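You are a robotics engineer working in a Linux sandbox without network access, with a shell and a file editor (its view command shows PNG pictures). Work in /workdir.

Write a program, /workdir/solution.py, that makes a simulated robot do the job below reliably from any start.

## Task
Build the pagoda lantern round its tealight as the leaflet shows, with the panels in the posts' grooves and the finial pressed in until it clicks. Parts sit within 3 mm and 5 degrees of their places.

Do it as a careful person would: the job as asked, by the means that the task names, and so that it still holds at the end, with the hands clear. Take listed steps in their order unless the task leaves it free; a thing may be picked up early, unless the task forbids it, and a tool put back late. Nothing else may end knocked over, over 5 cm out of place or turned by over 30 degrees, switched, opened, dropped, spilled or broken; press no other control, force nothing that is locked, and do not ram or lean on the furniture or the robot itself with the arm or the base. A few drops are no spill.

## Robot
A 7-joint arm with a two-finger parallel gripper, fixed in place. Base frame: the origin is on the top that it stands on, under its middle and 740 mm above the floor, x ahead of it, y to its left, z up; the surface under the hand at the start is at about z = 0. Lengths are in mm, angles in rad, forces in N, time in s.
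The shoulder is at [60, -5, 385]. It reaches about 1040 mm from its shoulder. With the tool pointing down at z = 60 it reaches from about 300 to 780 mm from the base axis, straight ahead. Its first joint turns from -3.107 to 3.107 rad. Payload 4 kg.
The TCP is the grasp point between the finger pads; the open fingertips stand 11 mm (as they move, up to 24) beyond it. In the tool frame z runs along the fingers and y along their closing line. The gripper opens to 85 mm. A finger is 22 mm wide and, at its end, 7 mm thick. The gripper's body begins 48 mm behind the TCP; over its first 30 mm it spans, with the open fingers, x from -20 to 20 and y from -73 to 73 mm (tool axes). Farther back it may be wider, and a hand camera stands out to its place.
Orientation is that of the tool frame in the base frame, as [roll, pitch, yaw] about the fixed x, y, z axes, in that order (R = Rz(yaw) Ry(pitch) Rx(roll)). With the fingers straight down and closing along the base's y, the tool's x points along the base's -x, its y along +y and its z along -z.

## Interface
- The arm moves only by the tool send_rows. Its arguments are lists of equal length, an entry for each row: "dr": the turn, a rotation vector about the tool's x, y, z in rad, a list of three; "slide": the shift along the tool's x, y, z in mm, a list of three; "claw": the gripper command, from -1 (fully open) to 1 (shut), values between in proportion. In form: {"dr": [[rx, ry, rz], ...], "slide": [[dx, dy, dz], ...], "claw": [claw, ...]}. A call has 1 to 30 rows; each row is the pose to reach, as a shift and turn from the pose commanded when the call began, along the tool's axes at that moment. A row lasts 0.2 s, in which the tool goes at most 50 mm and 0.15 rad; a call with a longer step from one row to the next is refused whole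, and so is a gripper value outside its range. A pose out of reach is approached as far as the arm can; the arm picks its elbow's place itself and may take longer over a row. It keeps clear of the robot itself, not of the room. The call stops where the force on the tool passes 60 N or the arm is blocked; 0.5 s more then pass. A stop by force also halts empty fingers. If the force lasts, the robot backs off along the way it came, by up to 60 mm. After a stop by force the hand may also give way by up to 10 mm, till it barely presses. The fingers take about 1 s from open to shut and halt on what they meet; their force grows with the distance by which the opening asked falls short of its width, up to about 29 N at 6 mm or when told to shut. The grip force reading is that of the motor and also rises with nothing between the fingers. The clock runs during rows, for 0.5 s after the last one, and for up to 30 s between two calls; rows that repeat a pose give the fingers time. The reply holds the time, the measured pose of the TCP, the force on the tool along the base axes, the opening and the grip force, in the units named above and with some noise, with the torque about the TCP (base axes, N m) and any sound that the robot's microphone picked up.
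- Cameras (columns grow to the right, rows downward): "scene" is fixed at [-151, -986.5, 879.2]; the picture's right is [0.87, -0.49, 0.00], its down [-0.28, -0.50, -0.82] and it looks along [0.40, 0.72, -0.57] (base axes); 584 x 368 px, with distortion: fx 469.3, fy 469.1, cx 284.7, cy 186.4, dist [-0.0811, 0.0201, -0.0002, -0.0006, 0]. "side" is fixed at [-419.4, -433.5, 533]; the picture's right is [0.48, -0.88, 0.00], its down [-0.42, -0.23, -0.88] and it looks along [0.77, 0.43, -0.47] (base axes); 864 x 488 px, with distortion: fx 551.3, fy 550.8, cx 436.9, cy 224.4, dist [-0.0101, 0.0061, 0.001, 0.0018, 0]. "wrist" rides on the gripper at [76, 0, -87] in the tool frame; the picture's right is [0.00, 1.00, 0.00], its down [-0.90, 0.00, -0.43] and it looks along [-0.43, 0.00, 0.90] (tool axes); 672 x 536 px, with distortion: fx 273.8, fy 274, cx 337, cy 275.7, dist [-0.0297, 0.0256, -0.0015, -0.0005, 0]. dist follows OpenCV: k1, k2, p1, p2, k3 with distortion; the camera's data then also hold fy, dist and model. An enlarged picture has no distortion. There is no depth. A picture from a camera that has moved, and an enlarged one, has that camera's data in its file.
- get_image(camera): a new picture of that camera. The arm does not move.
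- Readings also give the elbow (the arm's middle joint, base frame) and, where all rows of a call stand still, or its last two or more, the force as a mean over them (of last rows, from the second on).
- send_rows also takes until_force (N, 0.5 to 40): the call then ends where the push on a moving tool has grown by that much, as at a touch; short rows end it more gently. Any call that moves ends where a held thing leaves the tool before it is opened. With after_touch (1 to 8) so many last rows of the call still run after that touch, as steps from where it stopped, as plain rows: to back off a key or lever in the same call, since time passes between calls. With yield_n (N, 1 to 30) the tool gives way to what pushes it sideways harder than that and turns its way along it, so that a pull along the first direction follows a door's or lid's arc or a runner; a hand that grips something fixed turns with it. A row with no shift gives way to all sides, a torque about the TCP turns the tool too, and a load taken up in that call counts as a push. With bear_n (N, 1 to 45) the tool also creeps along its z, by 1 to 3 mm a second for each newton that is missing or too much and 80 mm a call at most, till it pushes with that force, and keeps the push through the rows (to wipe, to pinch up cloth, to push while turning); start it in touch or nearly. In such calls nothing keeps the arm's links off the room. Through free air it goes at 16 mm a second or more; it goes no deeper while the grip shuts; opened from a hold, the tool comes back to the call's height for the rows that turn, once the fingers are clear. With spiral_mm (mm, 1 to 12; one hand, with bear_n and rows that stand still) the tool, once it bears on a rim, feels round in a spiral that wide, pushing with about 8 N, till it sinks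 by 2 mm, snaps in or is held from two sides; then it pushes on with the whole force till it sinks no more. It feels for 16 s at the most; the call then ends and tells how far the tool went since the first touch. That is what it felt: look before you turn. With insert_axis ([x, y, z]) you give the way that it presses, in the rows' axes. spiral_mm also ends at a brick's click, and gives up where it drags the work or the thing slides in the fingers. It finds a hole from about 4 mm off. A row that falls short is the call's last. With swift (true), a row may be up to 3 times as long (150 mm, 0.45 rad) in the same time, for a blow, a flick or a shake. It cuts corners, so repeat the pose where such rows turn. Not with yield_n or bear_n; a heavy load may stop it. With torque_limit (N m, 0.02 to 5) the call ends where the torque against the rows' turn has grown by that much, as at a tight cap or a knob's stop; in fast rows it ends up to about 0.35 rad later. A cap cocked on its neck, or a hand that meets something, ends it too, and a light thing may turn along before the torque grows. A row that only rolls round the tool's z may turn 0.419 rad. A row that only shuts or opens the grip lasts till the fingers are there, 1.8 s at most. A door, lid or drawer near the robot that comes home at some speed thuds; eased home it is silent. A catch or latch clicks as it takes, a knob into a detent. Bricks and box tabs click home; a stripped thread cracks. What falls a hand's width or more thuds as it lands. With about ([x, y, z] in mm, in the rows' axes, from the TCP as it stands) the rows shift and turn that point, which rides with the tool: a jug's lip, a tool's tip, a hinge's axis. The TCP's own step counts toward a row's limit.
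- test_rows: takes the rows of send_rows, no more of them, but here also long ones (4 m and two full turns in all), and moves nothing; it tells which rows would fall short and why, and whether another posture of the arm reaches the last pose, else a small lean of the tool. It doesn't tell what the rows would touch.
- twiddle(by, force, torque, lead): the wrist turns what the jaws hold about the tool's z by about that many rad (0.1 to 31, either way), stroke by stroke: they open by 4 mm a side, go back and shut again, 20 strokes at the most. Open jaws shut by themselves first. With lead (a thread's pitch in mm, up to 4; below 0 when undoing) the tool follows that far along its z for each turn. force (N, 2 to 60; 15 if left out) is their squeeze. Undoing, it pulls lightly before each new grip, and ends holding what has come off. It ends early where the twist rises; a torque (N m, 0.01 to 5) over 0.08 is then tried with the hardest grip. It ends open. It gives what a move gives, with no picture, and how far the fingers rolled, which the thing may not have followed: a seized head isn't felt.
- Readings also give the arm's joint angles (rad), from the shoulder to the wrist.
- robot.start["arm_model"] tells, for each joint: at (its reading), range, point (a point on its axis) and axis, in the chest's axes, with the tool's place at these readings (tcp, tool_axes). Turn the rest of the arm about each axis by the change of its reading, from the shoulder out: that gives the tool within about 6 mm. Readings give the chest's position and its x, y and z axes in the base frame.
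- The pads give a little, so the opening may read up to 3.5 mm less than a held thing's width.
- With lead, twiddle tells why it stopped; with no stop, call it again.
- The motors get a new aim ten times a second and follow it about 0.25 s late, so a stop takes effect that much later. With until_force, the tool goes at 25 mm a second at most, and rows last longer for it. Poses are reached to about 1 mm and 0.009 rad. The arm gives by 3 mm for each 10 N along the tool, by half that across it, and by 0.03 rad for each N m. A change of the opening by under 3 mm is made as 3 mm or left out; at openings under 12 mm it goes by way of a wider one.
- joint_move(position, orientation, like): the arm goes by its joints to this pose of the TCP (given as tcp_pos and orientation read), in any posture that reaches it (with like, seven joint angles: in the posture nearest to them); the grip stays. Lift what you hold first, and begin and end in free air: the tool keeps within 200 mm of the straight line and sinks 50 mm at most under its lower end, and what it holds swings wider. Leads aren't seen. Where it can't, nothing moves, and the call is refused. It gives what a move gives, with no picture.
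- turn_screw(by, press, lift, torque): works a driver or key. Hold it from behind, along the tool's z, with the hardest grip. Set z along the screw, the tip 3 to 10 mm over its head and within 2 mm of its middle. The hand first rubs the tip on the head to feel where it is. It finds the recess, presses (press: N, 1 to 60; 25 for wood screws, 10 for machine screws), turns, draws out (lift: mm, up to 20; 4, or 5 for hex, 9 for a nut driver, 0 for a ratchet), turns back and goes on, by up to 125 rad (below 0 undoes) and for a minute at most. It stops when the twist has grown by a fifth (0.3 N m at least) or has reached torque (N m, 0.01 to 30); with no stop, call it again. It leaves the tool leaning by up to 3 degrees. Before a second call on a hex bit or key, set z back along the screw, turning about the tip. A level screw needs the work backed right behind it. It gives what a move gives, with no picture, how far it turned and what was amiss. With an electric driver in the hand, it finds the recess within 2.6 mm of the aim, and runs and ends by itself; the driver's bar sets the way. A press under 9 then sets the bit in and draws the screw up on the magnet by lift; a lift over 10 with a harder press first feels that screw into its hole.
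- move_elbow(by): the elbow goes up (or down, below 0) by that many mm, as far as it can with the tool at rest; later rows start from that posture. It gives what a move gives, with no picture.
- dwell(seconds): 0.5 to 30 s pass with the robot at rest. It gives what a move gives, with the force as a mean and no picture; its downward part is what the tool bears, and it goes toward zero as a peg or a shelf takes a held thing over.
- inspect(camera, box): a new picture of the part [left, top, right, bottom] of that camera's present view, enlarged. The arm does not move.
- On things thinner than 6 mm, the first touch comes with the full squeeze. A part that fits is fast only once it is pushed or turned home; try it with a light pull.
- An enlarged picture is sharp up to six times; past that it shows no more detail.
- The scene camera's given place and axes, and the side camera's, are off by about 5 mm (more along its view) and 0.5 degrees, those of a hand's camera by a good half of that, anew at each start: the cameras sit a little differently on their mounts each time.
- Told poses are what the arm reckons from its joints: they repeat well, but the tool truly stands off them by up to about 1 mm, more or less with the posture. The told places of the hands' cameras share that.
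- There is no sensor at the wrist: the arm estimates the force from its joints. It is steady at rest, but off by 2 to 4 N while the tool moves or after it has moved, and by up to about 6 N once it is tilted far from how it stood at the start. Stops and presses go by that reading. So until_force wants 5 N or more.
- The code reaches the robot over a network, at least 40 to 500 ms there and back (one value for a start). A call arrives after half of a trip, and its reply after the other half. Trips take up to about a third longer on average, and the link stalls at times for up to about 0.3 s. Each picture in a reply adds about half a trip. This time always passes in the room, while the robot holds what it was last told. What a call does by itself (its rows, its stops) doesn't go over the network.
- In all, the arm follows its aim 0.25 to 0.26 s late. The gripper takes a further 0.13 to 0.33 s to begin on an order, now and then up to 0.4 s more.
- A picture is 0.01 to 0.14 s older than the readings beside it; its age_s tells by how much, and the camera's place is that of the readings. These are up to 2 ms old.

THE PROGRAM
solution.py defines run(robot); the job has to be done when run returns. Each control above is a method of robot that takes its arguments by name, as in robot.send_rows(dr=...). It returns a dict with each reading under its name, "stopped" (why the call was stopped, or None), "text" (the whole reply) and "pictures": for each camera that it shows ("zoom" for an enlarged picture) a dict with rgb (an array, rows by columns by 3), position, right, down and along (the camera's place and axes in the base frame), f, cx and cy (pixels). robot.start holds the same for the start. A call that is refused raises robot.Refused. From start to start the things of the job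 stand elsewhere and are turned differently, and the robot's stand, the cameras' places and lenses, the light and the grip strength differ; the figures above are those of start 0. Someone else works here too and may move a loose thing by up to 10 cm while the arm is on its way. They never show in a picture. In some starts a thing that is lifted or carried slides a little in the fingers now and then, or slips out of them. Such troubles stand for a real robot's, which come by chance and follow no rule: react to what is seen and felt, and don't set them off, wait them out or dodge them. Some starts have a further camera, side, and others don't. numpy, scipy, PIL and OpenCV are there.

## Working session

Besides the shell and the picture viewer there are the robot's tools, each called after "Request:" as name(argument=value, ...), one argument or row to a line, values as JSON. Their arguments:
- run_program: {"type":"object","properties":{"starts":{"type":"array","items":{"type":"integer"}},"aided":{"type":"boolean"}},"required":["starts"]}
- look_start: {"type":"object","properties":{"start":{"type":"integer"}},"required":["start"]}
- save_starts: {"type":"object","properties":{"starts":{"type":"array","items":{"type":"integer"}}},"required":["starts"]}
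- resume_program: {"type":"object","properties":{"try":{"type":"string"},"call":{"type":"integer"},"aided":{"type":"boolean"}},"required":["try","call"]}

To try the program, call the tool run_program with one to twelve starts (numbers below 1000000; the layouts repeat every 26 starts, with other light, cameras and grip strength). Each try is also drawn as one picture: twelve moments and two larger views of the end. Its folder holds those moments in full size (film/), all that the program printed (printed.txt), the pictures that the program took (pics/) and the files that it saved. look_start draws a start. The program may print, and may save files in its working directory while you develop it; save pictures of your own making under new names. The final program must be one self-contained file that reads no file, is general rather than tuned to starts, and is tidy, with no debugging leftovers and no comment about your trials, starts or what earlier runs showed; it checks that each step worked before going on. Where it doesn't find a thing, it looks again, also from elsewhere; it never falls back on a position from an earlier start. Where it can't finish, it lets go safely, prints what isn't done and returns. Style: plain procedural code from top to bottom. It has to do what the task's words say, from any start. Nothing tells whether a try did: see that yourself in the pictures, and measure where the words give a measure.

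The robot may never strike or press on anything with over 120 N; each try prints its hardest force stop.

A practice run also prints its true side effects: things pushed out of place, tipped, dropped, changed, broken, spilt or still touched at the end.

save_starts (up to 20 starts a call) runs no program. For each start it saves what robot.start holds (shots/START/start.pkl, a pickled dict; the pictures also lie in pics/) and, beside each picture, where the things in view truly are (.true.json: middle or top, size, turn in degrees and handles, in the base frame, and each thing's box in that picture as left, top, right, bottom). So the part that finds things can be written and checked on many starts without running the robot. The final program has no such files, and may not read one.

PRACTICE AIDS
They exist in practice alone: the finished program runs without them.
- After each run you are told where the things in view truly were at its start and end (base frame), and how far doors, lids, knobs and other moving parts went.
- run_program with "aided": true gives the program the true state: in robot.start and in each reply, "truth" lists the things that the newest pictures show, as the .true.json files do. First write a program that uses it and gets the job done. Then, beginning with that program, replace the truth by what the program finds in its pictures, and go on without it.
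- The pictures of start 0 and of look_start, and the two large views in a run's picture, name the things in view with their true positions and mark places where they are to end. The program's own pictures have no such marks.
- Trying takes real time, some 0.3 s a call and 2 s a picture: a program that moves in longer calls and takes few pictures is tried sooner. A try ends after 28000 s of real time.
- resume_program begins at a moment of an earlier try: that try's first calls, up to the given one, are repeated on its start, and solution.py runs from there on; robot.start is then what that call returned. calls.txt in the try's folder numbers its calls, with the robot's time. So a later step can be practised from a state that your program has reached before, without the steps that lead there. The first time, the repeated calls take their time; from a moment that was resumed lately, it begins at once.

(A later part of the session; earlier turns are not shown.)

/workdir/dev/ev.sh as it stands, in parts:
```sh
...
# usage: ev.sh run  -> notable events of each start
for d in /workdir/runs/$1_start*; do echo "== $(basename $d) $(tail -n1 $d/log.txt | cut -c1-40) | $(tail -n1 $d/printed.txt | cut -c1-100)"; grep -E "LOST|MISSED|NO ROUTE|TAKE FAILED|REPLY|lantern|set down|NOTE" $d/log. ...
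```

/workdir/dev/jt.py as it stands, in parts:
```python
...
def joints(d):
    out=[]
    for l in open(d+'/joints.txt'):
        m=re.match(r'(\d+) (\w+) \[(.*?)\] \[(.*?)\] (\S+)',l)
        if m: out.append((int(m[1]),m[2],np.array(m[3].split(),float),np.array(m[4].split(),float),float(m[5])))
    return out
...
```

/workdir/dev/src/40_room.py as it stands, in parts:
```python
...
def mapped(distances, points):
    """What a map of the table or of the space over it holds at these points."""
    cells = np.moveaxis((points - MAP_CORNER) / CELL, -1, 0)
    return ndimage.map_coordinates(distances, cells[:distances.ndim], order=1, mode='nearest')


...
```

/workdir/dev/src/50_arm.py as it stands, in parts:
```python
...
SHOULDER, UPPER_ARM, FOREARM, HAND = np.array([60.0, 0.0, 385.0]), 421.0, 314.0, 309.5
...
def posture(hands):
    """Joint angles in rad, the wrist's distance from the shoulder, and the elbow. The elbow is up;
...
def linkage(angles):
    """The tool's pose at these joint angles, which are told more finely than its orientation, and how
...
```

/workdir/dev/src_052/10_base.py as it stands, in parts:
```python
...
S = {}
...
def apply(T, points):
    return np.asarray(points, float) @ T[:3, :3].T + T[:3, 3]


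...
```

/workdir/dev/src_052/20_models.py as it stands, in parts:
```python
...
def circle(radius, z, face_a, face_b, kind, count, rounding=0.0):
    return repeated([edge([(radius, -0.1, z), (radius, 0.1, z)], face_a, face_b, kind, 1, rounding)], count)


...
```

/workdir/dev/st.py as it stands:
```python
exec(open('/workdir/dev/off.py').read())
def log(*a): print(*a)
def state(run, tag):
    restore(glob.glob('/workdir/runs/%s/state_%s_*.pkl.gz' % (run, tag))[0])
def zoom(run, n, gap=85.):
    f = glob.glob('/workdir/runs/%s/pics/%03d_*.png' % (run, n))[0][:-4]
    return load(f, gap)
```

Request:
run_program(
  starts=[154,159,160,161,163,164,165,166,179,180,193,206],
)

```text
start 154: the program ran to its end; ended at 905 s after 376 calls; force stops 0; side effects: none; picture: runs/055_start154/film.png
truly, at the start (base frame, mm): lantern plinth middle [512.0, 59.0, 12.0], turned -162.0 degrees; battery tealight middle [345.0, -34.0, 17.0], turned 2.0 degrees; grooved post middle [570.0, -351.0, 66.0], turned 135.0 degrees; fretwork panel middle [672.0, -227.0, 57.0], turned 135.0 degrees; grooved post middle [532.0, -313.0, 66.0], turned 135.0 degrees; fretwork panel middle [593.0, -148.0, 57.0], turned 135.0 degrees; grooved post middle [494.0, -274.0, 66.0], turned 135.0 degrees; fretwork panel middle [616.0, -284.0, 57.0], turned 135.0 degrees; grooved post middle [455.0, -236.0, 66.0], turned 135.0 degrees; fretwork panel middle [537.0, -204.0, 57.0], turned 135.0 degrees; large roof middle [203.0, 227.0, 27.0], turned 134.0 degrees; upper storey middle [200.0, -105.0, 25.0], turned -170.0 degrees; small roof middle [103.0, 431.0, 23.0], turned 106.0 degrees; brass finial middle [304.0, 151.0, 10.0], turned -117.0 degrees
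truly, at the end (base frame, mm): lantern plinth middle [512.0, 59.0, 12.0], turned -162.0 degrees; battery tealight middle [512.0, 59.0, 35.0], turned 20.0 degrees; grooved post middle [457.0, 87.0, 66.0], turned -162.0 degrees; fretwork panel middle [555.0, 73.0, 73.0], turned 108.0 degrees; grooved post middle [540.0, 115.0, 66.0], turned -162.0 degrees; fretwork panel middle [471.0, 46.0, 73.0], turned 108.0 degrees; grooved post middle [484.0, 4.0, 66.0], turned -162.0 degrees; fretwork panel middle [498.0, 101.0, 73.0], turned -162.0 degrees; grooved post middle [568.0, 31.0, 66.0], turned -162.0 degrees; fretwork panel middle [526.0, 17.0, 73.0], turned -162.0 degrees; large roof middle [513.0, 59.0, 144.0], turned -162.0 degrees; upper storey middle [513.0, 59.0, 187.0], turned 108.0 degrees; small roof middle [514.0, 59.0, 228.0], turned 18.0 degrees; brass finial middle [514.0, 59.0, 264.0], turned 123.0 degrees
The small roof is not seen where it was.
The lantern is built and the finial clicked.

start 159: the program ran to its end; ended at 872 s after 385 calls; force stops 0; side effects: none; picture: runs/055_start159/film.png
truly, at the start (base frame, mm): lantern plinth middle [428.0, 20.0, 12.0], turned 180.0 degrees; battery tealight middle [133.0, -457.0, 17.0], turned -46.0 degrees; grooved post middle [704.0, 216.0, 66.0], turned -135.0 degrees; fretwork panel middle [581.0, 319.0, 57.0], turned -135.0 degrees; grooved post middle [666.0, 178.0, 66.0], turned -135.0 degrees; fretwork panel middle [501.0, 240.0, 57.0], turned -135.0 degrees; grooved post middle [628.0, 140.0, 66.0], turned -135.0 degrees; fretwork panel middle [637.0, 262.0, 57.0], turned -135.0 degrees; grooved post middle [590.0, 102.0, 66.0], turned -135.0 degrees; fretwork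 panel middle [558.0, 183.0, 57.0], turned -135.0 degrees; large roof middle [152.0, -187.0, 27.0], turned -131.0 degrees; upper storey middle [361.0, -139.0, 25.0], turned -124.0 degrees; small roof middle [37.0, -332.0, 23.0], turned -38.0 degrees; brass finial middle [206.0, -277.0, 10.0], turned 39.0 degrees; leaflet middle [760.0, -32.0, 133.0], turned -139.0 degrees
truly, at the end (base frame, mm): lantern plinth middle [428.0, 20.0, 12.0], turned 180.0 degrees; battery tealight middle [429.0, 20.0, 35.0], turned -49.0 degrees; grooved post middle [472.0, -24.0, 66.0], turned 90.0 degrees; fretwork panel middle [472.0, 19.0, 73.0], turned -90.0 degrees; grooved post middle [472.0, 64.0, 66.0], turned 180.0 degrees; fretwork panel middle [384.0, 21.0, 73.0], turned -90.0 degrees; grooved post middle [385.0, 65.0, 66.0], turned 180.0 degrees; fretwork panel middle [428.0, 65.0, 73.0], turned 180.0 degrees; grooved post middle [385.0, -24.0, 66.0], turned -180.0 degrees; fretwork panel middle [428.0, -23.0, 73.0], turned 180.0 degrees; large roof middle [428.0, 20.0, 144.0], turned -90.0 degrees; upper storey middle [428.0, 20.0, 187.0], turned -90.0 degrees; small roof middle [429.0, 20.0, 228.0], turned 90.0 degrees; brass finial middle [429.0, 20.0, 264.0], turned -47.0 degrees
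The tealight is not seen where it was.
The post has slid in the fingers.
The panel has slid in the fingers.
The panel has slid in the fingers.
The large roof has slid in the fingers.
The lantern is built and the finial clicked.

start 160: the program ran to its end; ended at 1089 s after 411 calls; force stops 0; side effects: none; picture: runs/055_start160/film.png
truly, at the start (base frame, mm): lantern plinth middle [327.0, 166.0, 12.0], turned -65.0 degrees; battery tealight middle [521.0, 95.0, 17.0], turned -8.0 degrees; grooved post middle [345.0, 651.0, 66.0], turned -90.0 degrees; fretwork panel middle [185.0, 636.0, 57.0], turned -90.0 degrees; grooved post middle [345.0, 597.0, 66.0], turned -90.0 degrees; fretwork panel middle [185.0, 524.0, 57.0], turned -90.0 degrees; grooved post middle [345.0, 543.0, 66.0], turned -90.0 degrees; fretwork panel middle [265.0, 636.0, 57.0], turned -90.0 degrees; grooved post middle [345.0, 489.0, 66.0], turned -90.0 degrees; fretwork panel middle [265.0, 524.0, 57.0], turned -90.0 degrees; large roof middle [223.0, -38.0, 27.0], turned -97.0 degrees; upper storey middle [378.0, -273.0, 25.0], turned 156.0 degrees; small roof middle [172.0, -236.0, 23.0], turned -105.0 degrees; brass finial middle [410.0, -165.0, 10.0], turned -43.0 degrees; leaflet middle [486.0, 591.0, 133.0], turned -89.0 degrees
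truly, at the end (base frame, mm): lantern plinth middle [327.0, 166.0, 12.0], turned -65.0 degrees; battery tealight middle [326.0, 166.0, 35.0], turned -6.0 degrees; grooved post middle [305.0, 108.0, 66.0], turned 115.0 degrees; fretwork panel middle [367.0, 185.0, 73.0], turned -66.0 degrees; grooved post middle [348.0, 225.0, 66.0], turned 115.0 degrees; fretwork panel middle [309.0, 207.0, 73.0], turned -155.0 degrees; grooved post middle [268.0, 188.0, 66.0], turned 115.0 degrees; fretwork panel middle [287.0, 148.0, 73.0], turned -65.0 degrees; grooved post middle [385.0, 145.0, 66.0], turned 114.0 degrees; fretwork panel middle [345.0, 126.0, 73.0], turned -155.0 degrees; large roof middle [326.0, 166.0, 144.0], turned -65.0 degrees; upper storey middle [326.0, 166.0, 187.0], turned 115.0 degrees; small roof middle [326.0, 167.0, 228.0], turned 25.0 degrees; brass finial middle [326.0, 167.0, 264.0], turned -104.0 degrees
The post has slid in the fingers.
The panel has slid in the fingers.
The panel has slid in the fingers.
The large roof has slid in the fingers.
The small roof is not seen where it was.
The lantern is built and the finial clicked.

start 161: the program ran to its end; ended at 905 s after 360 calls; force stops 0; side effects: none; picture: runs/055_start161/film.png
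truly, at the start (base frame, mm): lantern plinth middle [396.0, 25.0, 12.0], turned 116.0 degrees; battery tealight middle [180.0, 53.0, 17.0], turned -168.0 degrees; grooved post middle [570.0, -351.0, 66.0], turned 135.0 degrees; fretwork panel middle [672.0, -227.0, 57.0], turned 135.0 degrees; grooved post middle [532.0, -313.0, 66.0], turned 135.0 degrees; fretwork panel middle [593.0, -148.0, 57.0], turned 135.0 degrees; grooved post middle [494.0, -274.0, 66.0], turned 135.0 degrees; fretwork panel middle [616.0, -284.0, 57.0], turned 135.0 degrees; grooved post middle [455.0, -236.0, 66.0], turned 135.0 degrees; fretwork panel middle [537.0, -204.0, 57.0], turned 135.0 degrees; large roof middle [231.0, 231.0, 27.0], turned 127.0 degrees; small roof middle [23.0, 331.0, 23.0], turned -25.0 degrees; brass finial middle [280.0, 102.0, 10.0], turned 128.0 degrees; leaflet middle [423.0, -499.0, 133.0], turned 132.0 degrees
truly, at the end (base frame, mm): lantern plinth middle [396.0, 25.0, 12.0], turned 116.0 degrees; battery tealight middle [395.0, 25.0, 35.0], turned 173.0 degrees; grooved post middle [417.0, 84.0, 66.0], turned -154.0 degrees; fretwork panel middle [436.0, 44.0, 73.0], turned 116.0 degrees; grooved post middle [337.0, 45.0, 66.0], turned -155.0 degrees; fretwork panel middle [378.0, 64.0, 73.0], turned -154.0 degrees; grooved post middle [376.0, -34.0, 66.0], turned -154.0 degrees; fretwork panel middle [416.0, -15.0, 73.0], turned -154.0 degrees; grooved post middle [455.0, 4.0, 66.0], turned -154.0 degrees; fretwork panel middle [356.0, 5.0, 73.0], turned 116.0 degrees; large roof middle [396.0, 26.0, 144.0], turned -154.0 degrees; upper storey middle [-24.0, -154.0, 25.0], turned -119.0 degrees; small roof middle [23.0, 331.0, 23.0], turned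 -25.0 degrees; brass finial middle [280.0, 102.0, 10.0], turned 128.0 degrees
The upper storey is not seen where it was.
The arm has met something on its way.
The arm has met something on its way.
The arm has met something on its way.
The arm has met something on its way.
The arm has met something on its way.
The arm has met something on its way.
The arm has met something on its way.
The arm has met something on its way.
The arm has met something on its way.
The arm has met something on its way.
The arm has met something on its way.
The arm has met something on its way.
The arm has met something on its way.
The arm has met something on its way.
The arm has met something on its way.
The arm has met something on its way.
The arm has met something on its way.
The arm has met something on its way.
Not done: not in place: upper storey, small roof, finial

start 163: the program ran to its end; ended at 785 s after 356 calls; force stops 0; side effects: none; picture: runs/055_start163/film.png
truly, at the start (base frame, mm): lantern plinth middle [320.0, 136.0, 12.0], turned -164.0 degrees; battery tealight middle [537.0, -82.0, 17.0], turned 12.0 degrees; grooved post middle [345.0, 451.0, 66.0], turned -90.0 degrees; fretwork panel middle [185.0, 436.0, 57.0], turned -90.0 degrees; grooved post middle [345.0, 397.0, 66.0], turned -90.0 degrees; fretwork panel middle [185.0, 324.0, 57.0], turned -90.0 degrees; grooved post middle [345.0, 343.0, 66.0], turned -90.0 degrees; fretwork panel middle [265.0, 436.0, 57.0], turned -90.0 degrees; grooved post middle [345.0, 289.0, 66.0], turned -90.0 degrees; fretwork panel middle [265.0, 324.0, 57.0], turned -90.0 degrees; large roof middle [138.0, -227.0, 27.0], turned -53.0 degrees; upper storey middle [329.0, -170.0, 25.0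], turned 64.0 degrees; small roof middle [414.0, -445.0, 23.0], turned -105.0 degrees; brass finial middle [432.0, -93.0, 10.0], turned 16.0 degrees; leaflet middle [551.0, 366.0, 133.0], turned -92.0 degrees
truly, at the end (base frame, mm): lantern plinth middle [320.0, 136.0, 12.0], turned -164.0 degrees; battery tealight middle [321.0, 136.0, 35.0], turned -84.0 degrees; grooved post middle [350.0, 190.0, 66.0], turned -74.0 degrees; fretwork panel middle [332.0, 94.0, 73.0], turned -164.0 degrees; grooved post middle [266.0, 166.0, 66.0], turned -164.0 degrees; fretwork panel middle [278.0, 123.0, 73.0], turned -73.0 degrees; grooved post middle [290.0, 82.0, 66.0], turned -164.0 degrees; fretwork panel middle [307.0, 178.0, 73.0], turned -164.0 degrees; grooved post middle [375.0, 106.0, 66.0], turned -74.0 degrees; fretwork panel middle [363.0, 148.0, 73.0], turned -74.0 degrees; large roof middle [321.0, 135.0, 144.0], turned 106.0 degrees; upper storey middle [321.0, 135.0, 187.0], turned -164.0 degrees; small roof middle [322.0, 135.0, 228.0], turned -73.0 degrees; brass finial middle [322.0, 135.0, 264.0], turned 91.0 degrees; leaflet middle [551.0, 366.0, 133.0], turned -92.0 degrees
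The panel has slid in the fingers.
The small roof has slid in the fingers.
The lantern is built and the finial clicked.

start 164: the program ran to its end; ended at 862 s after 374 calls; force stops 0; side effects: none; picture: runs/055_start164/film.png
truly, at the start (base frame, mm): lantern plinth middle [448.0, 142.0, 12.0], turned 130.0 degrees; battery tealight middle [300.0, -233.0, 17.0], turned -52.0 degrees; grooved post middle [704.0, 287.0, 66.0], turned -135.0 degrees; fretwork panel middle [581.0, 390.0, 57.0], turned -135.0 degrees; grooved post middle [666.0, 249.0, 66.0], turned -135.0 degrees; fretwork panel middle [501.0, 310.0, 57.0], turned -135.0 degrees; grooved post middle [628.0, 211.0, 66.0], turned -135.0 degrees; fretwork panel middle [637.0, 333.0, 57.0], turned -135.0 degrees; grooved post middle [590.0, 173.0, 66.0], turned -135.0 degrees; fretwork panel middle [558.0, 254.0, 57.0], turned -135.0 degrees; large roof middle [337.0, -58.0, 27.0], turned -49.0 degrees; upper storey middle [184.0, -133.0, 25.0], turned 60.0 degrees; small roof middle [49.0, -315.0, 23.0], turned -110.0 degrees; brass finial middle [250.0, 50.0, 10.0], turned -123.0 degrees
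truly, at the end (base frame, mm): lantern plinth middle [448.0, 142.0, 12.0], turned 130.0 degrees; battery tealight middle [448.0, 141.0, 35.0], turned 9.0 degrees; grooved post middle [443.0, 80.0, 66.0], turned 130.0 degrees; fretwork panel middle [482.0, 170.0, 73.0], turned 131.0 degrees; grooved post middle [510.0, 137.0, 66.0], turned 130.0 degrees; fretwork panel middle [477.0, 108.0, 73.0], turned -140.0 degrees; grooved post middle [386.0, 147.0, 66.0], turned 130.0 degrees; fretwork panel middle [420.0, 176.0, 73.0], turned -140.0 degrees; grooved post middle [453.0, 204.0, 66.0], turned 130.0 degrees; fretwork panel middle [415.0, 113.0, 73.0], turned 130.0 degrees; large roof middle [448.0, 142.0, 144.0], turned 130.0 degrees; upper storey middle [448.0, 142.0, 187.0], turned 131.0 degrees; small roof middle [447.0, 142.0, 228.0], turned -49.0 degrees; brass finial middle [447.0, 142.0, 264.0], turned -56.0 degrees
The tealight is not seen where it was.
The lantern is built and the finial clicked.

start 165: the program ran to its end; ended at 870 s after 364 calls; force stops 0; side effects: none; picture: runs/055_start165/film.png
truly, at the start (base frame, mm): lantern plinth middle [358.0, 143.0, 12.0], turned -80.0 degrees; battery tealight middle [301.0, -401.0, 17.0], turned 24.0 degrees; grooved post middle [704.0, 216.0, 66.0], turned -135.0 degrees; fretwork panel middle [581.0, 319.0, 57.0], turned -135.0 degrees; grooved post middle [666.0, 178.0, 66.0], turned -135.0 degrees; fretwork panel middle [501.0, 240.0, 57.0], turned -135.0 degrees; grooved post middle [628.0, 140.0, 66.0], turned -135.0 degrees; fretwork panel middle [637.0, 262.0, 57.0], turned -135.0 degrees; grooved post middle [590.0, 102.0, 66.0], turned -135.0 degrees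; fretwork panel middle [558.0, 183.0, 57.0], turned -135.0 degrees; large roof middle [471.0, -169.0, 27.0], turned 150.0 degrees; upper storey middle [251.0, -120.0, 25.0], turned -51.0 degrees; small roof middle [20.0, -250.0, 23.0], turned -113.0 degrees; brass finial middle [350.0, -238.0, 10.0], turned -20.0 degrees
truly, at the end (base frame, mm): lantern plinth middle [358.0, 143.0, 12.0], turned -80.0 degrees; battery tealight middle [357.0, 143.0, 35.0], turned 101.0 degrees; grooved post middle [394.0, 193.0, 66.0], turned 100.0 degrees; fretwork panel middle [365.0, 99.0, 73.0], turned -170.0 degrees; grooved post middle [322.0, 92.0, 66.0], turned 100.0 degrees; fretwork panel middle [350.0, 186.0, 73.0], turned -171.0 degrees; grooved post middle [307.0, 179.0, 66.0], turned 100.0 degrees; fretwork panel middle [401.0, 150.0, 73.0], turned -80.0 degrees; grooved post middle [409.0, 107.0, 66.0], turned 100.0 degrees; fretwork panel middle [314.0, 136.0, 73.0], turned -80.0 degrees; large roof middle [358.0, 142.0, 144.0], turned -170.0 degrees; upper storey middle [358.0, 142.0, 187.0], turned 10.0 degrees; small roof middle [359.0, 142.0, 228.0], turned 10.0 degrees; brass finial middle [359.0, 142.0, 264.0], turned 85.0 degrees
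The lantern is built and the finial clicked.

start 166: the program ran to its end; ended at 811 s after 349 calls; force stops 0; side effects: none; picture: runs/055_start166/film.png
truly, at the start (base frame, mm): lantern plinth middle [460.0, 69.0, 12.0], turned 47.0 degrees; battery tealight middle [271.0, -426.0, 17.0], turned 100.0 degrees; grooved post middle [704.0, 216.0, 66.0], turned -135.0 degrees; fretwork panel middle [581.0, 319.0, 57.0], turned -135.0 degrees; grooved post middle [666.0, 178.0, 66.0], turned -135.0 degrees; fretwork panel middle [501.0, 240.0, 57.0], turned -135.0 degrees; grooved post middle [628.0, 140.0, 66.0], turned -135.0 degrees; fretwork panel middle [637.0, 262.0, 57.0], turned -135.0 degrees; grooved post middle [590.0, 102.0, 66.0], turned -135.0 degrees; fretwork panel middle [558.0, 183.0, 57.0], turned -135.0 degrees; large roof middle [144.0, -202.0, 27.0], turned -133.0 degrees; upper storey middle [280.0, -326.0, 25.0], turned 50.0 degrees; small roof middle [32.0, -320.0, 23.0], turned -145.0 degrees; brass finial middle [210.0, -21.0, 10.0], turned 73.0 degrees; leaflet middle [837.0, 26.0, 133.0], turned -150.0 degrees
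truly, at the end (base frame, mm): lantern plinth middle [460.0, 69.0, 12.0], turned 47.0 degrees; battery tealight middle [461.0, 69.0, 35.0], turned 170.0 degrees; grooved post middle [523.0, 72.0, 66.0], turned -133.0 degrees; fretwork panel middle [493.0, 39.0, 73.0], turned -133.0 degrees; grooved post middle [458.0, 131.0, 66.0], turned -133.0 degrees; fretwork panel middle [491.0, 102.0, 73.0], turned 137.0 degrees; grooved post middle [463.0, 7.0, 66.0], turned -133.0 degrees; fretwork panel middle [431.0, 36.0, 73.0], turned 137.0 degrees; grooved post middle [398.0, 67.0, 66.0], turned -133.0 degrees; fretwork panel middle [428.0, 100.0, 73.0], turned -133.0 degrees; large roof middle [461.0, 69.0, 144.0], turned -43.0 degrees; upper storey middle [461.0, 69.0, 187.0], turned 137.0 degrees; small roof middle [461.0, 69.0, 228.0], turned -42.0 degrees; brass finial middle [461.0, 69.0, 264.0], turned -102.0 degrees
The post has slid in the fingers.
The lantern is built and the finial clicked.

start 179: the program ran to its end; ended at 1354 s after 552 calls; force stops 0; side effects: none; picture: runs/055_start179/film.png
truly, at the start (base frame, mm): lantern plinth middle [376.0, -138.0, 12.0], turned -147.0 degrees; battery tealight middle [226.0, -119.0, 17.0], turned -31.0 degrees; grooved post middle [570.0, -351.0, 66.0], turned 135.0 degrees; fretwork panel middle [672.0, -227.0, 57.0], turned 135.0 degrees; grooved post middle [532.0, -313.0, 66.0], turned 135.0 degrees; fretwork panel middle [593.0, -148.0, 57.0], turned 135.0 degrees; grooved post middle [494.0, -274.0, 66.0], turned 135.0 degrees; fretwork panel middle [616.0, -284.0, 57.0], turned 135.0 degrees; grooved post middle [455.0, -236.0, 66.0], turned 135.0 degrees; fretwork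 panel middle [537.0, -204.0, 57.0], turned 135.0 degrees; large roof middle [306.0, 148.0, 27.0], turned 145.0 degrees; upper storey middle [-4.0, 308.0, 25.0], turned 73.0 degrees; small roof middle [158.0, 376.0, 23.0], turned 105.0 degrees; brass finial middle [142.0, 64.0, 10.0], turned 81.0 degrees
truly, at the end (base frame, mm): lantern plinth middle [377.0, -138.0, 12.0], turned -147.0 degrees; battery tealight middle [377.0, -139.0, 35.0], turned 69.0 degrees; grooved post middle [437.0, -150.0, 66.0], turned 123.0 degrees; fretwork panel middle [339.0, -162.0, 73.0], turned 123.0 degrees; grooved post middle [364.0, -199.0, 66.0], turned -146.0 degrees; fretwork panel middle [400.0, -175.0, 73.0], turned -147.0 degrees; grooved post middle [389.0, -77.0, 66.0], turned 123.0 degrees; fretwork panel middle [352.0, -101.0, 73.0], turned -147.0 degrees; grooved post middle [315.0, -125.0, 66.0], turned 123.0 degrees; fretwork panel middle [413.0, -113.0, 73.0], turned 123.0 degrees; large roof middle [376.0, -139.0, 144.0], turned -57.0 degrees; upper storey middle [375.0, -138.0, 187.0], turned 123.0 degrees; small roof middle [375.0, -139.0, 228.0], turned -57.0 degrees; brass finial middle [375.0, -139.0, 264.0], turned 63.0 degrees
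The post has slid in the fingers.
The large roof has slipped out of the fingers.
The upper storey has slipped out of the fingers.
The upper storey has slipped out of the fingers.
The lantern is built and the finial clicked.

start 180: the program ran to its end; ended at 868 s after 370 calls; force stops 0; side effects: none; picture: runs/055_start180/film.png
truly, at the start (base frame, mm): lantern plinth middle [512.0, 59.0, 12.0], turned -162.0 degrees; battery tealight middle [345.0, -34.0, 17.0], turned 2.0 degrees; grooved post middle [570.0, -351.0, 66.0], turned 135.0 degrees; fretwork panel middle [672.0, -227.0, 57.0], turned 135.0 degrees; grooved post middle [532.0, -313.0, 66.0], turned 135.0 degrees; fretwork panel middle [593.0, -148.0, 57.0], turned 135.0 degrees; grooved post middle [494.0, -274.0, 66.0], turned 135.0 degrees; fretwork panel middle [616.0, -284.0, 57.0], turned 135.0 degrees; grooved post middle [455.0, -236.0, 66.0], turned 135.0 degrees; fretwork panel middle [537.0, -204.0, 57.0], turned 135.0 degrees; large roof middle [203.0, 227.0, 27.0], turned 134.0 degrees; upper storey middle [200.0, -105.0, 25.0], turned -170.0 degrees; small roof middle [103.0, 431.0, 23.0], turned 106.0 degrees; brass finial middle [304.0, 151.0, 10.0], turned -117.0 degrees
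truly, at the end (base frame, mm): lantern plinth middle [512.0, 59.0, 12.0], turned -162.0 degrees; battery tealight middle [512.0, 59.0, 35.0], turned 20.0 degrees; grooved post middle [457.0, 87.0, 66.0], turned -162.0 degrees; fretwork panel middle [526.0, 17.0, 73.0], turned -162.0 degrees; grooved post middle [540.0, 114.0, 66.0], turned -162.0 degrees; fretwork panel middle [554.0, 72.0, 73.0], turned 108.0 degrees; grooved post middle [568.0, 31.0, 66.0], turned -162.0 degrees; fretwork panel middle [498.0, 100.0, 73.0], turned -162.0 degrees; grooved post middle [484.0, 3.0, 66.0], turned -162.0 degrees; fretwork panel middle [471.0, 45.0, 73.0], turned 108.0 degrees; large roof middle [513.0, 59.0, 144.0], turned -162.0 degrees; upper storey middle [513.0, 59.0, 187.0], turned 108.0 degrees; small roof middle [513.0, 60.0, 228.0], turned 18.0 degrees; brass finial middle [513.0, 60.0, 264.0], turned 121.0 degrees
The lantern is built and the finial clicked.

start 193: the program ran to its end; ended at 1004 s after 488 calls; force stops 0; side effects: none; picture: runs/055_start193/film.png
truly, at the start (base frame, mm): lantern plinth middle [39.0, 294.0, 12.0], turned 49.0 degrees; battery tealight middle [258.0, 230.0, 17.0], turned 2.0 degrees; grooved post middle [245.0, 601.0, 66.0], turned -90.0 degrees; fretwork panel middle [85.0, 586.0, 57.0], turned -90.0 degrees; grooved post middle [245.0, 547.0, 66.0], turned -90.0 degrees; fretwork panel middle [85.0, 474.0, 57.0], turned -90.0 degrees; grooved post middle [245.0, 493.0, 66.0], turned -90.0 degrees; fretwork panel middle [165.0, 586.0, 57.0], turned -90.0 degrees; grooved post middle [245.0, 439.0, 66.0], turned -90.0 degrees; fretwork panel middle [165.0, 474.0, 57.0], turned -90.0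 degrees; large roof middle [408.0, 87.0, 27.0], turned -93.0 degrees; upper storey middle [159.0, 107.0, 25.0], turned -177.0 degrees; small roof middle [65.0, -270.0, 23.0], turned -112.0 degrees; brass finial middle [243.0, 186.0, 10.0], turned 142.0 degrees
truly, at the end (base frame, mm): lantern plinth middle [33.0, 331.0, 12.0], turned 49.0 degrees; battery tealight middle [34.0, 330.0, 35.0], turned 51.0 degrees; grooved post middle [29.0, 393.0, 66.0], turned -41.0 degrees; fretwork panel middle [62.0, 364.0, 73.0], turned -41.0 degrees; grooved post middle [95.0, 335.0, 66.0], turned -41.0 degrees; fretwork panel middle [1.0, 360.0, 73.0], turned -131.0 degrees; grooved post middle [-29.0, 326.0, 66.0], turned -132.0 degrees; fretwork panel middle [4.0, 297.0, 73.0], turned -41.0 degrees; grooved post middle [37.0, 268.0, 66.0], turned -41.0 degrees; fretwork panel middle [67.0, 302.0, 73.0], turned -131.0 degrees; large roof middle [34.0, 331.0, 144.0], turned -41.0 degrees; upper storey middle [34.0, 330.0, 187.0], turned -131.0 degrees; small roof middle [34.0, 330.0, 228.0], turned 49.0 degrees; brass finial middle [34.0, 330.0, 264.0], turned 20.0 degrees; leaflet middle [490.0, 423.0, 133.0], turned -92.0 degrees
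The panel has slid in the fingers.
The lantern is built and the finial clicked.

start 206: the program ran to its end; ended at 1294 s after 546 calls; force stops 0; side effects: none; picture: runs/055_start206/film.png
truly, at the start (base frame, mm): lantern plinth middle [512.0, 59.0, 12.0], turned -162.0 degrees; battery tealight middle [345.0, -34.0, 17.0], turned 2.0 degrees; grooved post middle [570.0, -351.0, 66.0], turned 135.0 degrees; fretwork panel middle [672.0, -227.0, 57.0], turned 135.0 degrees; grooved post middle [532.0, -313.0, 66.0], turned 135.0 degrees; fretwork panel middle [593.0, -148.0, 57.0], turned 135.0 degrees; grooved post middle [494.0, -274.0, 66.0], turned 135.0 degrees; fretwork panel middle [616.0, -284.0, 57.0], turned 135.0 degrees; grooved post middle [455.0, -236.0, 66.0], turned 135.0 degrees; fretwork panel middle [537.0, -204.0, 57.0], turned 135.0 degrees; large roof middle [203.0, 227.0, 27.0], turned 134.0 degrees; upper storey middle [200.0, -105.0, 25.0], turned -170.0 degrees; small roof middle [103.0, 431.0, 23.0], turned 106.0 degrees; brass finial middle [304.0, 151.0, 10.0], turned -117.0 degrees
truly, at the end (base frame, mm): lantern plinth middle [512.0, 59.0, 12.0], turned -162.0 degrees; battery tealight middle [513.0, 59.0, 35.0], turned 20.0 degrees; grooved post middle [540.0, 115.0, 66.0], turned -162.0 degrees; fretwork panel middle [554.0, 72.0, 73.0], turned -72.0 degrees; grooved post middle [484.0, 3.0, 66.0], turned -162.0 degrees; fretwork panel middle [498.0, 101.0, 73.0], turned -162.0 degrees; grooved post middle [457.0, 87.0, 66.0], turned -162.0 degrees; fretwork panel middle [526.0, 17.0, 73.0], turned -162.0 degrees; grooved post middle [568.0, 31.0, 66.0], turned -161.0 degrees; fretwork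 panel middle [470.0, 44.0, 73.0], turned 108.0 degrees; large roof middle [513.0, 59.0, 144.0], turned -162.0 degrees; upper storey middle [513.0, 60.0, 187.0], turned 108.0 degrees; small roof middle [514.0, 59.0, 228.0], turned 18.0 degrees; brass finial middle [514.0, 59.0, 264.0], turned 124.0 degrees
The post has slid in the fingers.
The panel has slipped out of the fingers.
The panel has slipped out of the fingers.
The panel has slid in the fingers.
The lantern is built and the finial clicked.
```

```bash
cd /workdir; grep -n "upper storey" runs/055_start161/log.txt | head -4 | cut -c1-170; n=$(grep -n "placed large roof" runs/055_start161/log.txt | cut -d: -f1); tail -n +$n runs/055_start161/log.txt | sed 's/  */ /g; s/the commanded pose now.*got//' | cut -c1-200 | head -60
```

```text
29:[90 217 26] examine upper storey [-230.   722.5   60. ] -> [-248.47  728.66    0.15   -0.06   -0.    111.58] 0.27
30:[96 241 27] examine upper storey [  35.  -162.5   22.5] -> [  28.67 -158.98    0.48   -0.01   -0.01   66.01] 0.98
151:[314 789 68] plan upper storey cost 10.04 pick [ -79.  306.   49.    0.    0. -101.] place [  4. 338. 242.  -0.  -0.  21.]
152:[314 789 68] plan upper storey cost 9.89 pick [-79. 306.  49.   0.  -0. 109.] place [  4. 338. 242.  -0.  -0.  21.]
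[300 752 66] placed large roof [ 0.04 -0.78 0.03 0.03 -0.1 0.12] 0.96 true None
[309 771 67] examine holder [ -5. -175. 0.] -> [ -4.44 -174.52 0.02 -0. 0. -1.63] 0.16
[314 789 68] plan upper storey cost 10.04 pick [ -79. 306. 49. 0. 0. -101.] place [ 4. 338. 242. -0. -0. 21.]
[314 789 68] plan upper storey cost 9.89 pick [-79. 306. 49. 0. -0. 109.] place [ 4. 338. 242. -0. -0. 21.]
[314 789 68] plan upper storey cost 9.44 pick [ -79. 306. 49. 0. 0. -131.] place [ 4. 338. 242. -0. -0. 21.]
[314 789 68] plan upper storey cost 10.04 pick [ -79. 306. 49. 0. 0. -101.] place [ 4. 338. 242. -0. -0. 21.]
[314 789 68] plan upper storey cost 9.89 pick [-79. 306. 49. 0. -0. 109.] place [ 4. 338. 242. -0. -0. 21.]
[314 789 68] plan upper storey cost 9.44 pick [ -79. 306. 49. 0. 0. -131.] place [ 4. 338. 242. -0. -0. 21.]
[314 789 69] plan upper storey cost 10.04 pick [ -79. 306. 49. 0. 0. -101.] place [ 4. 338. 242. -0. -0. 21.]
[314 789 69] plan upper storey cost 9.89 pick [-79. 306. 49. 0. -0. 109.] place [ 4. 338. 242. -0. -0. 21.]
[314 789 69] plan upper storey cost 9.44 pick [ -79. 306. 49. 0. 0. -131.] place [ 4. 338. 242. -0. -0. 21.]
[314 789 69] plan upper storey cost 10.04 pick [ -79. 306. 49. 0. 0. -101.] place [ 4. 338. 242. -0. -0. 21.]
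[314 789 69] plan upper storey cost 9.89 pick [-79. 306. 49. 0. -0. 109.] place [ 4. 338. 242. -0. -0. 21.]
[314 789 69] plan upper storey cost 9.44 pick [ -79. 306. 49. 0. 0. -131.] place [ 4. 338. 242. -0. -0. 21.]
[314 789 69] plan upper storey cost 57.75 pick [-101. 166. 46. -9. 26. 20.] place [-78. 305. 75. -27. -9. 108.]
[319 805 69] take upper storey [ 29.62 -158.84 0.22 -0.04 -0.04 65.59] moved [ 0.52 -0.81 -0.27] 0.14 true None
[319 805 70] TURNED [ 29.78 -159.72 0.47 -0.01 -0.01 108.04] 0.26
[331 833 74] examine upper storey [ -15. -160. 15.] -> [ -23.7 -154.41 0.65 0.01 -0.01 61.49] 0.96
[331 833 74] confirm upper storey [ -23.7 -154.41 0.65 0.01 -0.01 61.49] 0.82
[331 833 74] plan upper storey cost 10.04 pick [ -79. 306. 49. 0. 0. -101.] place [ 4. 338. 242. -0. -0. 21.]
[331 833 74] plan upper storey cost 9.89 pick [-79. 306. 49. 0. -0. 109.] place [ 4. 338. 242. -0. -0. 21.]
[331 833 74] plan upper storey cost 9.44 pick [ -79. 306. 49. 0. 0. -131.] place [ 4. 338. 242. -0. -0. 21.]
[331 833 74] plan upper storey cost 10.04 pick [ -79. 306. 49. 0. 0. -101.] place [ 4. 338. 242. -0. -0. 21.]
[331 833 74] plan upper storey cost 9.89 pick [-79. 306. 49. 0. -0. 109.] place [ 4. 338. 242. -0. -0. 21.]
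[331 833 75] plan upper storey cost 9.44 pick [ -79. 306. 49. 0. 0. -131.] place [ 4. 338. 242. -0. -0. 21.]
[331 833 75] plan upper storey cost 10.04 pick [ -79. 306. 49. 0. 0. -101.] place [ 4. 338. 242. -0. -0. 21.]
[331 833 75] plan upper storey cost 9.89 pick [-79. 306. 49. 0. -0. 109.] place [ 4. 338. 242. -0. -0. 21.]
[331 833 75] plan upper storey cost 9.44 pick [ -79. 306. 49. 0. 0. -131.] place [ 4. 338. 242. -0. -0. 21.]
[331 833 75] plan upper storey cost 10.04 pick [ -79. 306. 49. 0. 0. -101.] place [ 4. 338. 242. -0. -0. 21.]
[331 833 75] plan upper storey cost 9.89 pick [-79. 306. 49. 0. -0. 109.] place [ 4. 338. 242. -0. -0. 21.]
[331 833 75] plan upper storey cost 9.44 pick [ -79. 306. 49. 0. 0. -131.] place [ 4. 338. 242. -0. -0. 21.]
[331 833 75] plan upper storey cost 72.09 pick [-117. 179. 44. -43. 30. 55.] place [-78. 304. 73. -50. -16. 108.]
[335 848 76] REPLY send_rows stopped in row 11: the arm was blocked (upper arm on something outside); the commanded pose is now the measured one {'the upper arm leant on something, up to 71 N': ''}
[335 852 76] NO ROUTE to pick [-103. 208. 74. -38. 36. 46.]
[335 852 76] plan upper storey cost 10.04 pick [ -79. 306. 49. 0. 0. -101.] place [ 4. 338. 242. -0. -0. 21.]
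[335 852 76] plan upper storey cost 9.89 pick [-79. 306. 49. 0. -0. 109.] place [ 4. 338. 242. -0. -0. 21.]
[335 852 76] plan upper storey cost 9.44 pick [ -79. 306. 49. 0. 0. -131.] place [ 4. 338. 242. -0. -0. 21.]
[335 852 76] plan upper storey cost 10.04 pick [ -79. 306. 49. 0. 0. -101.] place [ 4. 338. 242. -0. -0. 21.]
[335 852 77] plan upper storey cost 9.89 pick [-79. 306. 49. 0. -0. 109.] place [ 4. 338. 242. -0. -0. 21.]
[335 852 77] plan upper storey cost 9.44 pick [ -79. 306. 49. 0. 0. -131.] place [ 4. 338. 242. -0. -0. 21.]
[335 852 77] plan upper storey cost 10.04 pick [ -79. 306. 49. 0. 0. -101.] place [ 4. 338. 242. -0. -0. 21.]
[335 852 77] plan upper storey cost 9.89 pick [-79. 306. 49. 0. -0. 109.] place [ 4. 338. 242. -0. -0. 21.]
[335 852 77] plan upper storey cost 9.44 pick [ -79. 306. 49. 0. 0. -131.] place [ 4. 338. 242. -0. -0. 21.]
[335 852 77] plan upper storey cost 10.04 pick [ -79. 306. 49. 0. 0. -101.] place [ 4. 338. 242. -0. -0. 21.]
[335 852 77] plan upper storey cost 9.89 pick [-79. 306. 49. 0. -0. 109.] place [ 4. 338. 242. -0. -0. 21.]
[335 852 77] plan upper storey cost 9.44 pick [ -79. 306. 49. 0. 0. -131.] place [ 4. 338. 242. -0. -0. 21.]
[335 852 77] plan upper storey cost 97.09 pick [-117. 179. 44. -43. 30. 55.] place [-78. 304. 73. -50. -16. 108.]
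[337 854 77] REPLY send_rows None {'the forearm leant on something, up to 42 N': ''}
[338 856 77] take upper storey [ -23.62 -155.32 -0.21 -0.14 0.02 60.24] moved [-0.77 -0.5 -0.86] 0.8 true None
[339 856 77] REPLY send_rows stopped in row 2: the arm was blocked (upper arm on something outside); the commanded pose is now the measured one {'the forearm leant on something, up to 51 N': ''}
[340 858 77] REPLY send_rows stopped in row 6: the arm was blocked (upper arm on something outside); the commanded pose is now the measured one {'the upper arm leant on something, up to 75 N': ''}
[340 860 77] TAKE FAILED stopped in row 6: the arm was blocked (upper arm on something outside); the commanded pose is now the measured one [ 3.74 -4.99 -40.61]
[341 860 77] REPLY send_rows None {'the forearm leant on something, up to 6 N': ''}
[342 862 77] REPLY send_rows stopped in row 3: the arm was blocked (forearm on something outside); the commanded pose is now the measured one {'the forearm leant on something, up to 62 N': ''}
[342 863 78] plan upper storey cost 10.04 pick [ -79. 306. 49. 0. 0. -101.] place [ 4. 338. 242. -0. -0. 21.]
[342 863 78] plan upper storey cost 9.89 pick [-79. 306. 49. 0. -0. 109.] place [ 4. 338. 242. -0. -0. 21.]
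[342 863 78] plan upper storey cost 9.44 pick [ -79. 306. 49. 0. 0. -131.] place [ 4. 338. 242. -0. -0. 21.]
[342 863 78] plan upper storey cost 10.04 pick [ -79. 306. 49. 0. 0. -101.] place [ 4. 338. 242. -0. -0. 21.]
[342 863 78] plan upper storey cost 9.89 pick [-79. 306. 49. 0. -0. 109.] place [ 4. 338. 242. -0. -0. 21.]
[342 863 78] plan upper storey cost 9.44 pick [ -79. 306. 49. 0. 0. -131.] place [ 4. 338. 242. -0. -0. 21.]
```

View /workdir/runs/055_start161/film.png

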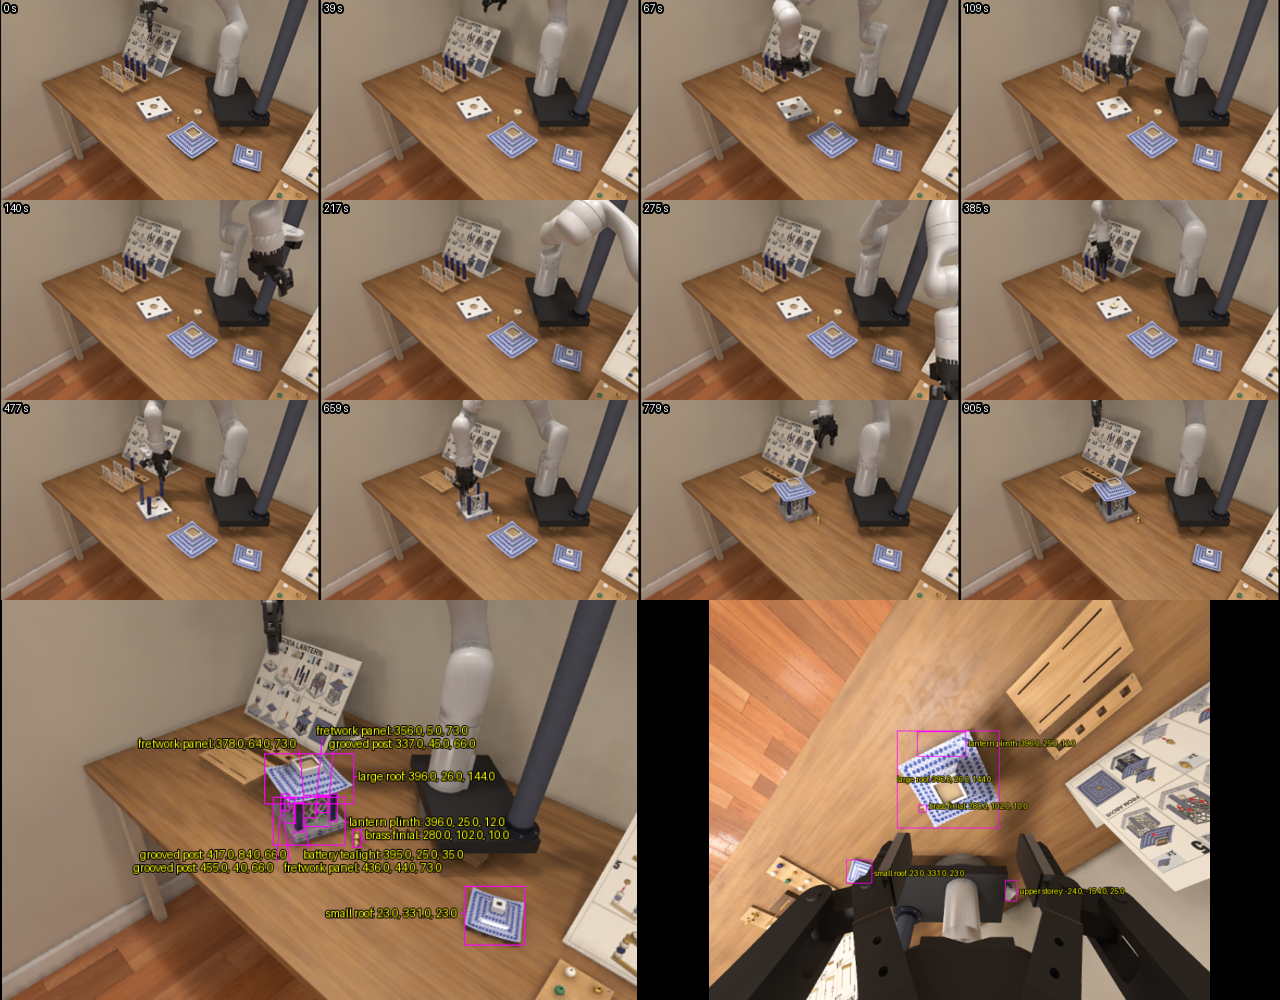

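```bash
cd /workdir; awk '$1>=312' runs/055_start161/joints.txt | cut -c1-110 | head -44; ls runs/055_start161/*.gz | tr '\n' ' '; cat > dev/t41.py <<'P'
import re
exec(open('/workdir/dev/st.py').read())
state('055_start161','11')
for l in open('/workdir/runs/055_start161/joints.txt'):
    m=re.match(r'(\d+) (\w+) \[(.*?)\] \[(.*?)\]',l); k=int(m[1]); q=np.array([float(v) for v in m[4].split()])
    if k in (315,316,317,335,337,339,340,342):
        T=linkage(q)[0]; el=SHOULDER+Rotation.from_euler('ZY',[q[:2]]).apply(UPPER_ARM*Z); n=posture(T[None]); wr=T[:3,3]-HAND*T[:3,2]
        print(k,'elbow',el[0].round(),mapped(S['walls'],el).round(),'wrist',wr.round(),mapped(S['walls'],wr[None]).round(),'nominal',n[2][0].round(),mapped(S['walls'],n[2]).round(),n[0][0,:3])
im=np.zeros(S['walls'].shape+(3,),np.uint8); im[S['walls']>0]=(60,60,60); im[S['table']]=(60,130,190); im[S['distance'][...,10]==0]+=np.uint8((100,0,0))
im=cv2.resize(im,None,fx=5,fy=5,interpolation=cv2.INTER_NEAREST)
def px(p): return (int((p[1]+900)/2),int((p[0]+400)/2))
cv2.circle(im,px((60,0)),25,(255,255,255),1); cv2.circle(im,px((-24,-154)),10,(0,0,255),2)
cv2.imwrite('/workdir/out/a.png',im[::-1,::-1])
P
python3 dev/t41.py
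```

```text
312 send_rows [408.  -4. 328.] [-0.9   0.46 -0.8   1.8  -0.09  1.18  1.99] 64.8 0.1
313 move_elbow [408.  -4. 328.] [-0.61  0.37 -0.38  1.81 -0.26  1.22  2.19] 64.8 0.0
315 send_rows [408.  -4. 328.] [-0.61  0.37 -0.38  1.81 -0.26  1.22  2.19] 68.9 0.0
316 send_rows [408.  -3. 327.] [-0.32  0.21 -0.36  1.91  0.09  1.04  1.74] 68.9 0.0
317 send_rows [ 131. -217.  195.] [-0.85  0.51  0.4   2.17 -0.1   0.89  0.64] 68.9 0.1
318 send_rows [  32. -182.   81.] [-1.27  0.87  0.44  2.28 -0.41  0.58  0.64] 68.9 0.1
320 send_rows [  32. -182.   81.] [-1.27  0.87  0.44  2.28 -0.41  0.58  0.64] 85.3 0.0
321 send_rows [  45. -217.  167.] [-1.24  0.39  0.46  2.49 -0.34  0.4   0.75] 85.3 0.0
323 send_rows [  53. -216.  166.] [-1.18  0.4   0.45  2.49 -0.3   0.39  0.74] 85.3 0.0
324 send_rows [ 118. -188.  150.] [-0.68  0.51  0.4   2.47  0.04  0.41  0.74] 85.3 0.0
326 send_rows [  65. -255.  222.] [-0.33  0.62  1.29  2.28 -0.38  0.82 -0.96] 85.3 0.0
327 send_rows [  13. -174.  239.] [-0.29  0.8   1.66  2.41 -0.45  0.96 -1.44] 85.3 0.0
328 move_elbow [  12. -174.  239.] [-0.83  0.27  0.63  2.4   0.22  0.83 -2.47] 85.3 0.1
329 move_elbow [  12. -174.  239.] [-0.83  0.27  0.63  2.4   0.22  0.83 -2.47] 85.3 0.1
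332 send_rows [  12. -174.  239.] [-0.83  0.27  0.63  2.4   0.22  0.83 -2.47] 68.3 0.1
333 send_rows [  39. -227.  257.] [-1.28  0.62 -0.04  1.94  0.32  1.39 -0.22] 68.3 0.1
334 send_rows [  38. -224.  258.] [-1.34  0.68 -0.13  1.9   0.35  1.47  0.13] 68.3 0.1
335 send_rows [  12. -203.   74.] [-1.38  1.1  -0.01  1.91  0.35  1.04  0.04] 68.3 0.1
336 send_rows [  12. -203.   74.] [-1.38  1.1  -0.01  1.91  0.35  1.04  0.04] 68.3 0.1
337 send_rows [   6. -195.   74.] [-1.42  1.1  -0.01  1.92  0.34  1.02  0.05] 68.3 0.0
339 send_rows [   8. -194.   75.] [-1.42  1.1  -0.01  1.92  0.33  1.03  0.06] 68.3 0.0
340 send_rows [  -1. -189.   65.] [-1.39  1.1   0.04  1.96  0.32  0.95  0.08] 68.3 0.0
341 send_rows [  -0. -189.   65.] [-1.4   1.1   0.04  1.96  0.32  0.95  0.08] 68.3 0.2
342 send_rows [   3. -182.   74.] [-1.4   1.1   0.03  1.95  0.3   0.99  0.09] 68.3 0.1
343 send_rows [   3. -182.   74.] [-1.4   1.1   0.03  1.95  0.3   0.99  0.09] 68.3 0.1
344 send_rows [   3. -184.   75.] [-1.41  1.08  0.03  1.98  0.3   0.96  0.09] 68.3 0.0
345 send_rows [   3. -184.   75.] [-1.41  1.08  0.03  1.98  0.3   0.96  0.09] 68.3 0.1
346 send_rows [   2. -186.   76.] [-1.42  1.04  0.04  2.01  0.31  0.9   0.09] 68.3 0.0
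347 send_rows [   2. -186.   76.] [-1.42  1.04  0.04  2.01  0.31  0.91  0.09] 68.3 0.0
348 send_rows [   3. -186.   77.] [-1.43  1.03  0.03  2.02  0.31  0.9   0.1 ] 68.3 0.1
350 send_rows [  -0. -187.   78.] [-1.42  1.03  0.04  2.02  0.31  0.89  0.1 ] 68.3 0.0
351 send_rows [ -19. -170.   48.] [-1.39  1.08  0.13  2.1   0.3   0.7   0.13] 68.3 0.0
352 send_rows [ -19. -170.   48.] [-1.39  1.08  0.13  2.1   0.3   0.7   0.13] 68.3 0.0
353 send_rows [  -5. -186.   73.] [-1.38  1.02  0.11  2.05  0.27  0.84  0.15] 68.3 0.0
354 send_rows [  -5. -186.   73.] [-1.38  1.02  0.11  2.05  0.27  0.84  0.15] 68.3 0.1
355 send_rows [  -2. -186.   76.] [-1.36  1.06  0.1   1.99  0.26  0.92  0.15] 68.3 0.0
356 send_rows [  -2. -186.   76.] [-1.36  1.06  0.1   1.99  0.26  0.92  0.15] 68.3 0.0
357 send_rows [  -0. -186.   77.] [-1.36  1.07  0.1   1.98  0.25  0.94  0.15] 68.3 0.0
358 send_rows [  -1. -187.  115.] [-1.36  0.96  0.11  2.01  0.25  1.    0.17] 68.3 0.2
359 send_rows [433. -70. 410.] [-0.4   0.25 -0.35  1.58  0.15  1.41 -0.06] 68.3 0.0
360 send_rows [460.   0. 440.] [-0.35  0.25 -0.46  1.49  0.11  1.44 -0.11] 68.3 0.0
runs/055_start161/state_10_282.pkl.gz runs/055_start161/state_11_300.pkl.gz runs/055_start161/state_1_120.pkl.gz runs/055_start161/state_2_146.pkl.gz runs/055_start161/state_3_163.pkl.gz runs/055_start161/state_4_180.pkl.gz runs/055_start161/state_5_197.pkl.gz runs/055_start161/state_6_214.pkl.gz runs/055_start161/state_7_231.pkl.gz runs/055_start161/state_8_248.pkl.gz runs/055_start161/state_9_265.pkl.gz runs/055_start161/state_scene_325.pkl.gz 315 elbow [185. -87. 778.] [342.] wrist [ 441. -128.  607.] [494.] nominal [193. -45. 782.] [378.] [-0.32  0.34  0.  ]
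316 elbow [143. -28. 797.] [355.] wrist [409.  -5. 637.] [558.] nominal [139.  -1. 798.] [369.] [-0.01  0.19 -0.  ]
317 elbow [ 196. -154.  752.] [302.] wrist [ 203. -316.  478.] [193.] nominal [ 142. -182.  756.] [245.] [-1.14  0.49  0.  ]
335 elbow [ 131. -368.  576.] [105.] wrist [ 143. -408.  264.] [86.] nominal [ 135. -368.  576.] [108.] [-1.37  1.1   0.  ]
337 elbow [ 116. -371.  576.] [93.] wrist [ 126. -408.  264.] [74.] nominal [ 120. -370.  576.] [96.] [-1.41  1.1   0.  ]
339 elbow [ 116. -371.  576.] [93.] wrist [ 126. -408.  264.] [74.] nominal [ 120. -370.  576.] [96.] [-1.41  1.1   0.  ]
340 elbow [ 127. -369.  576.] [102.] wrist [ 122. -396.  262.] [79.] nominal [ 118. -371.  575.] [94.] [-1.42  1.1  -0.  ]
342 elbow [ 124. -370.  576.] [99.] wrist [ 121. -399.  263.] [76.] nominal [ 117. -371.  575.] [93.] [-1.42  1.1  -0.  ]
```

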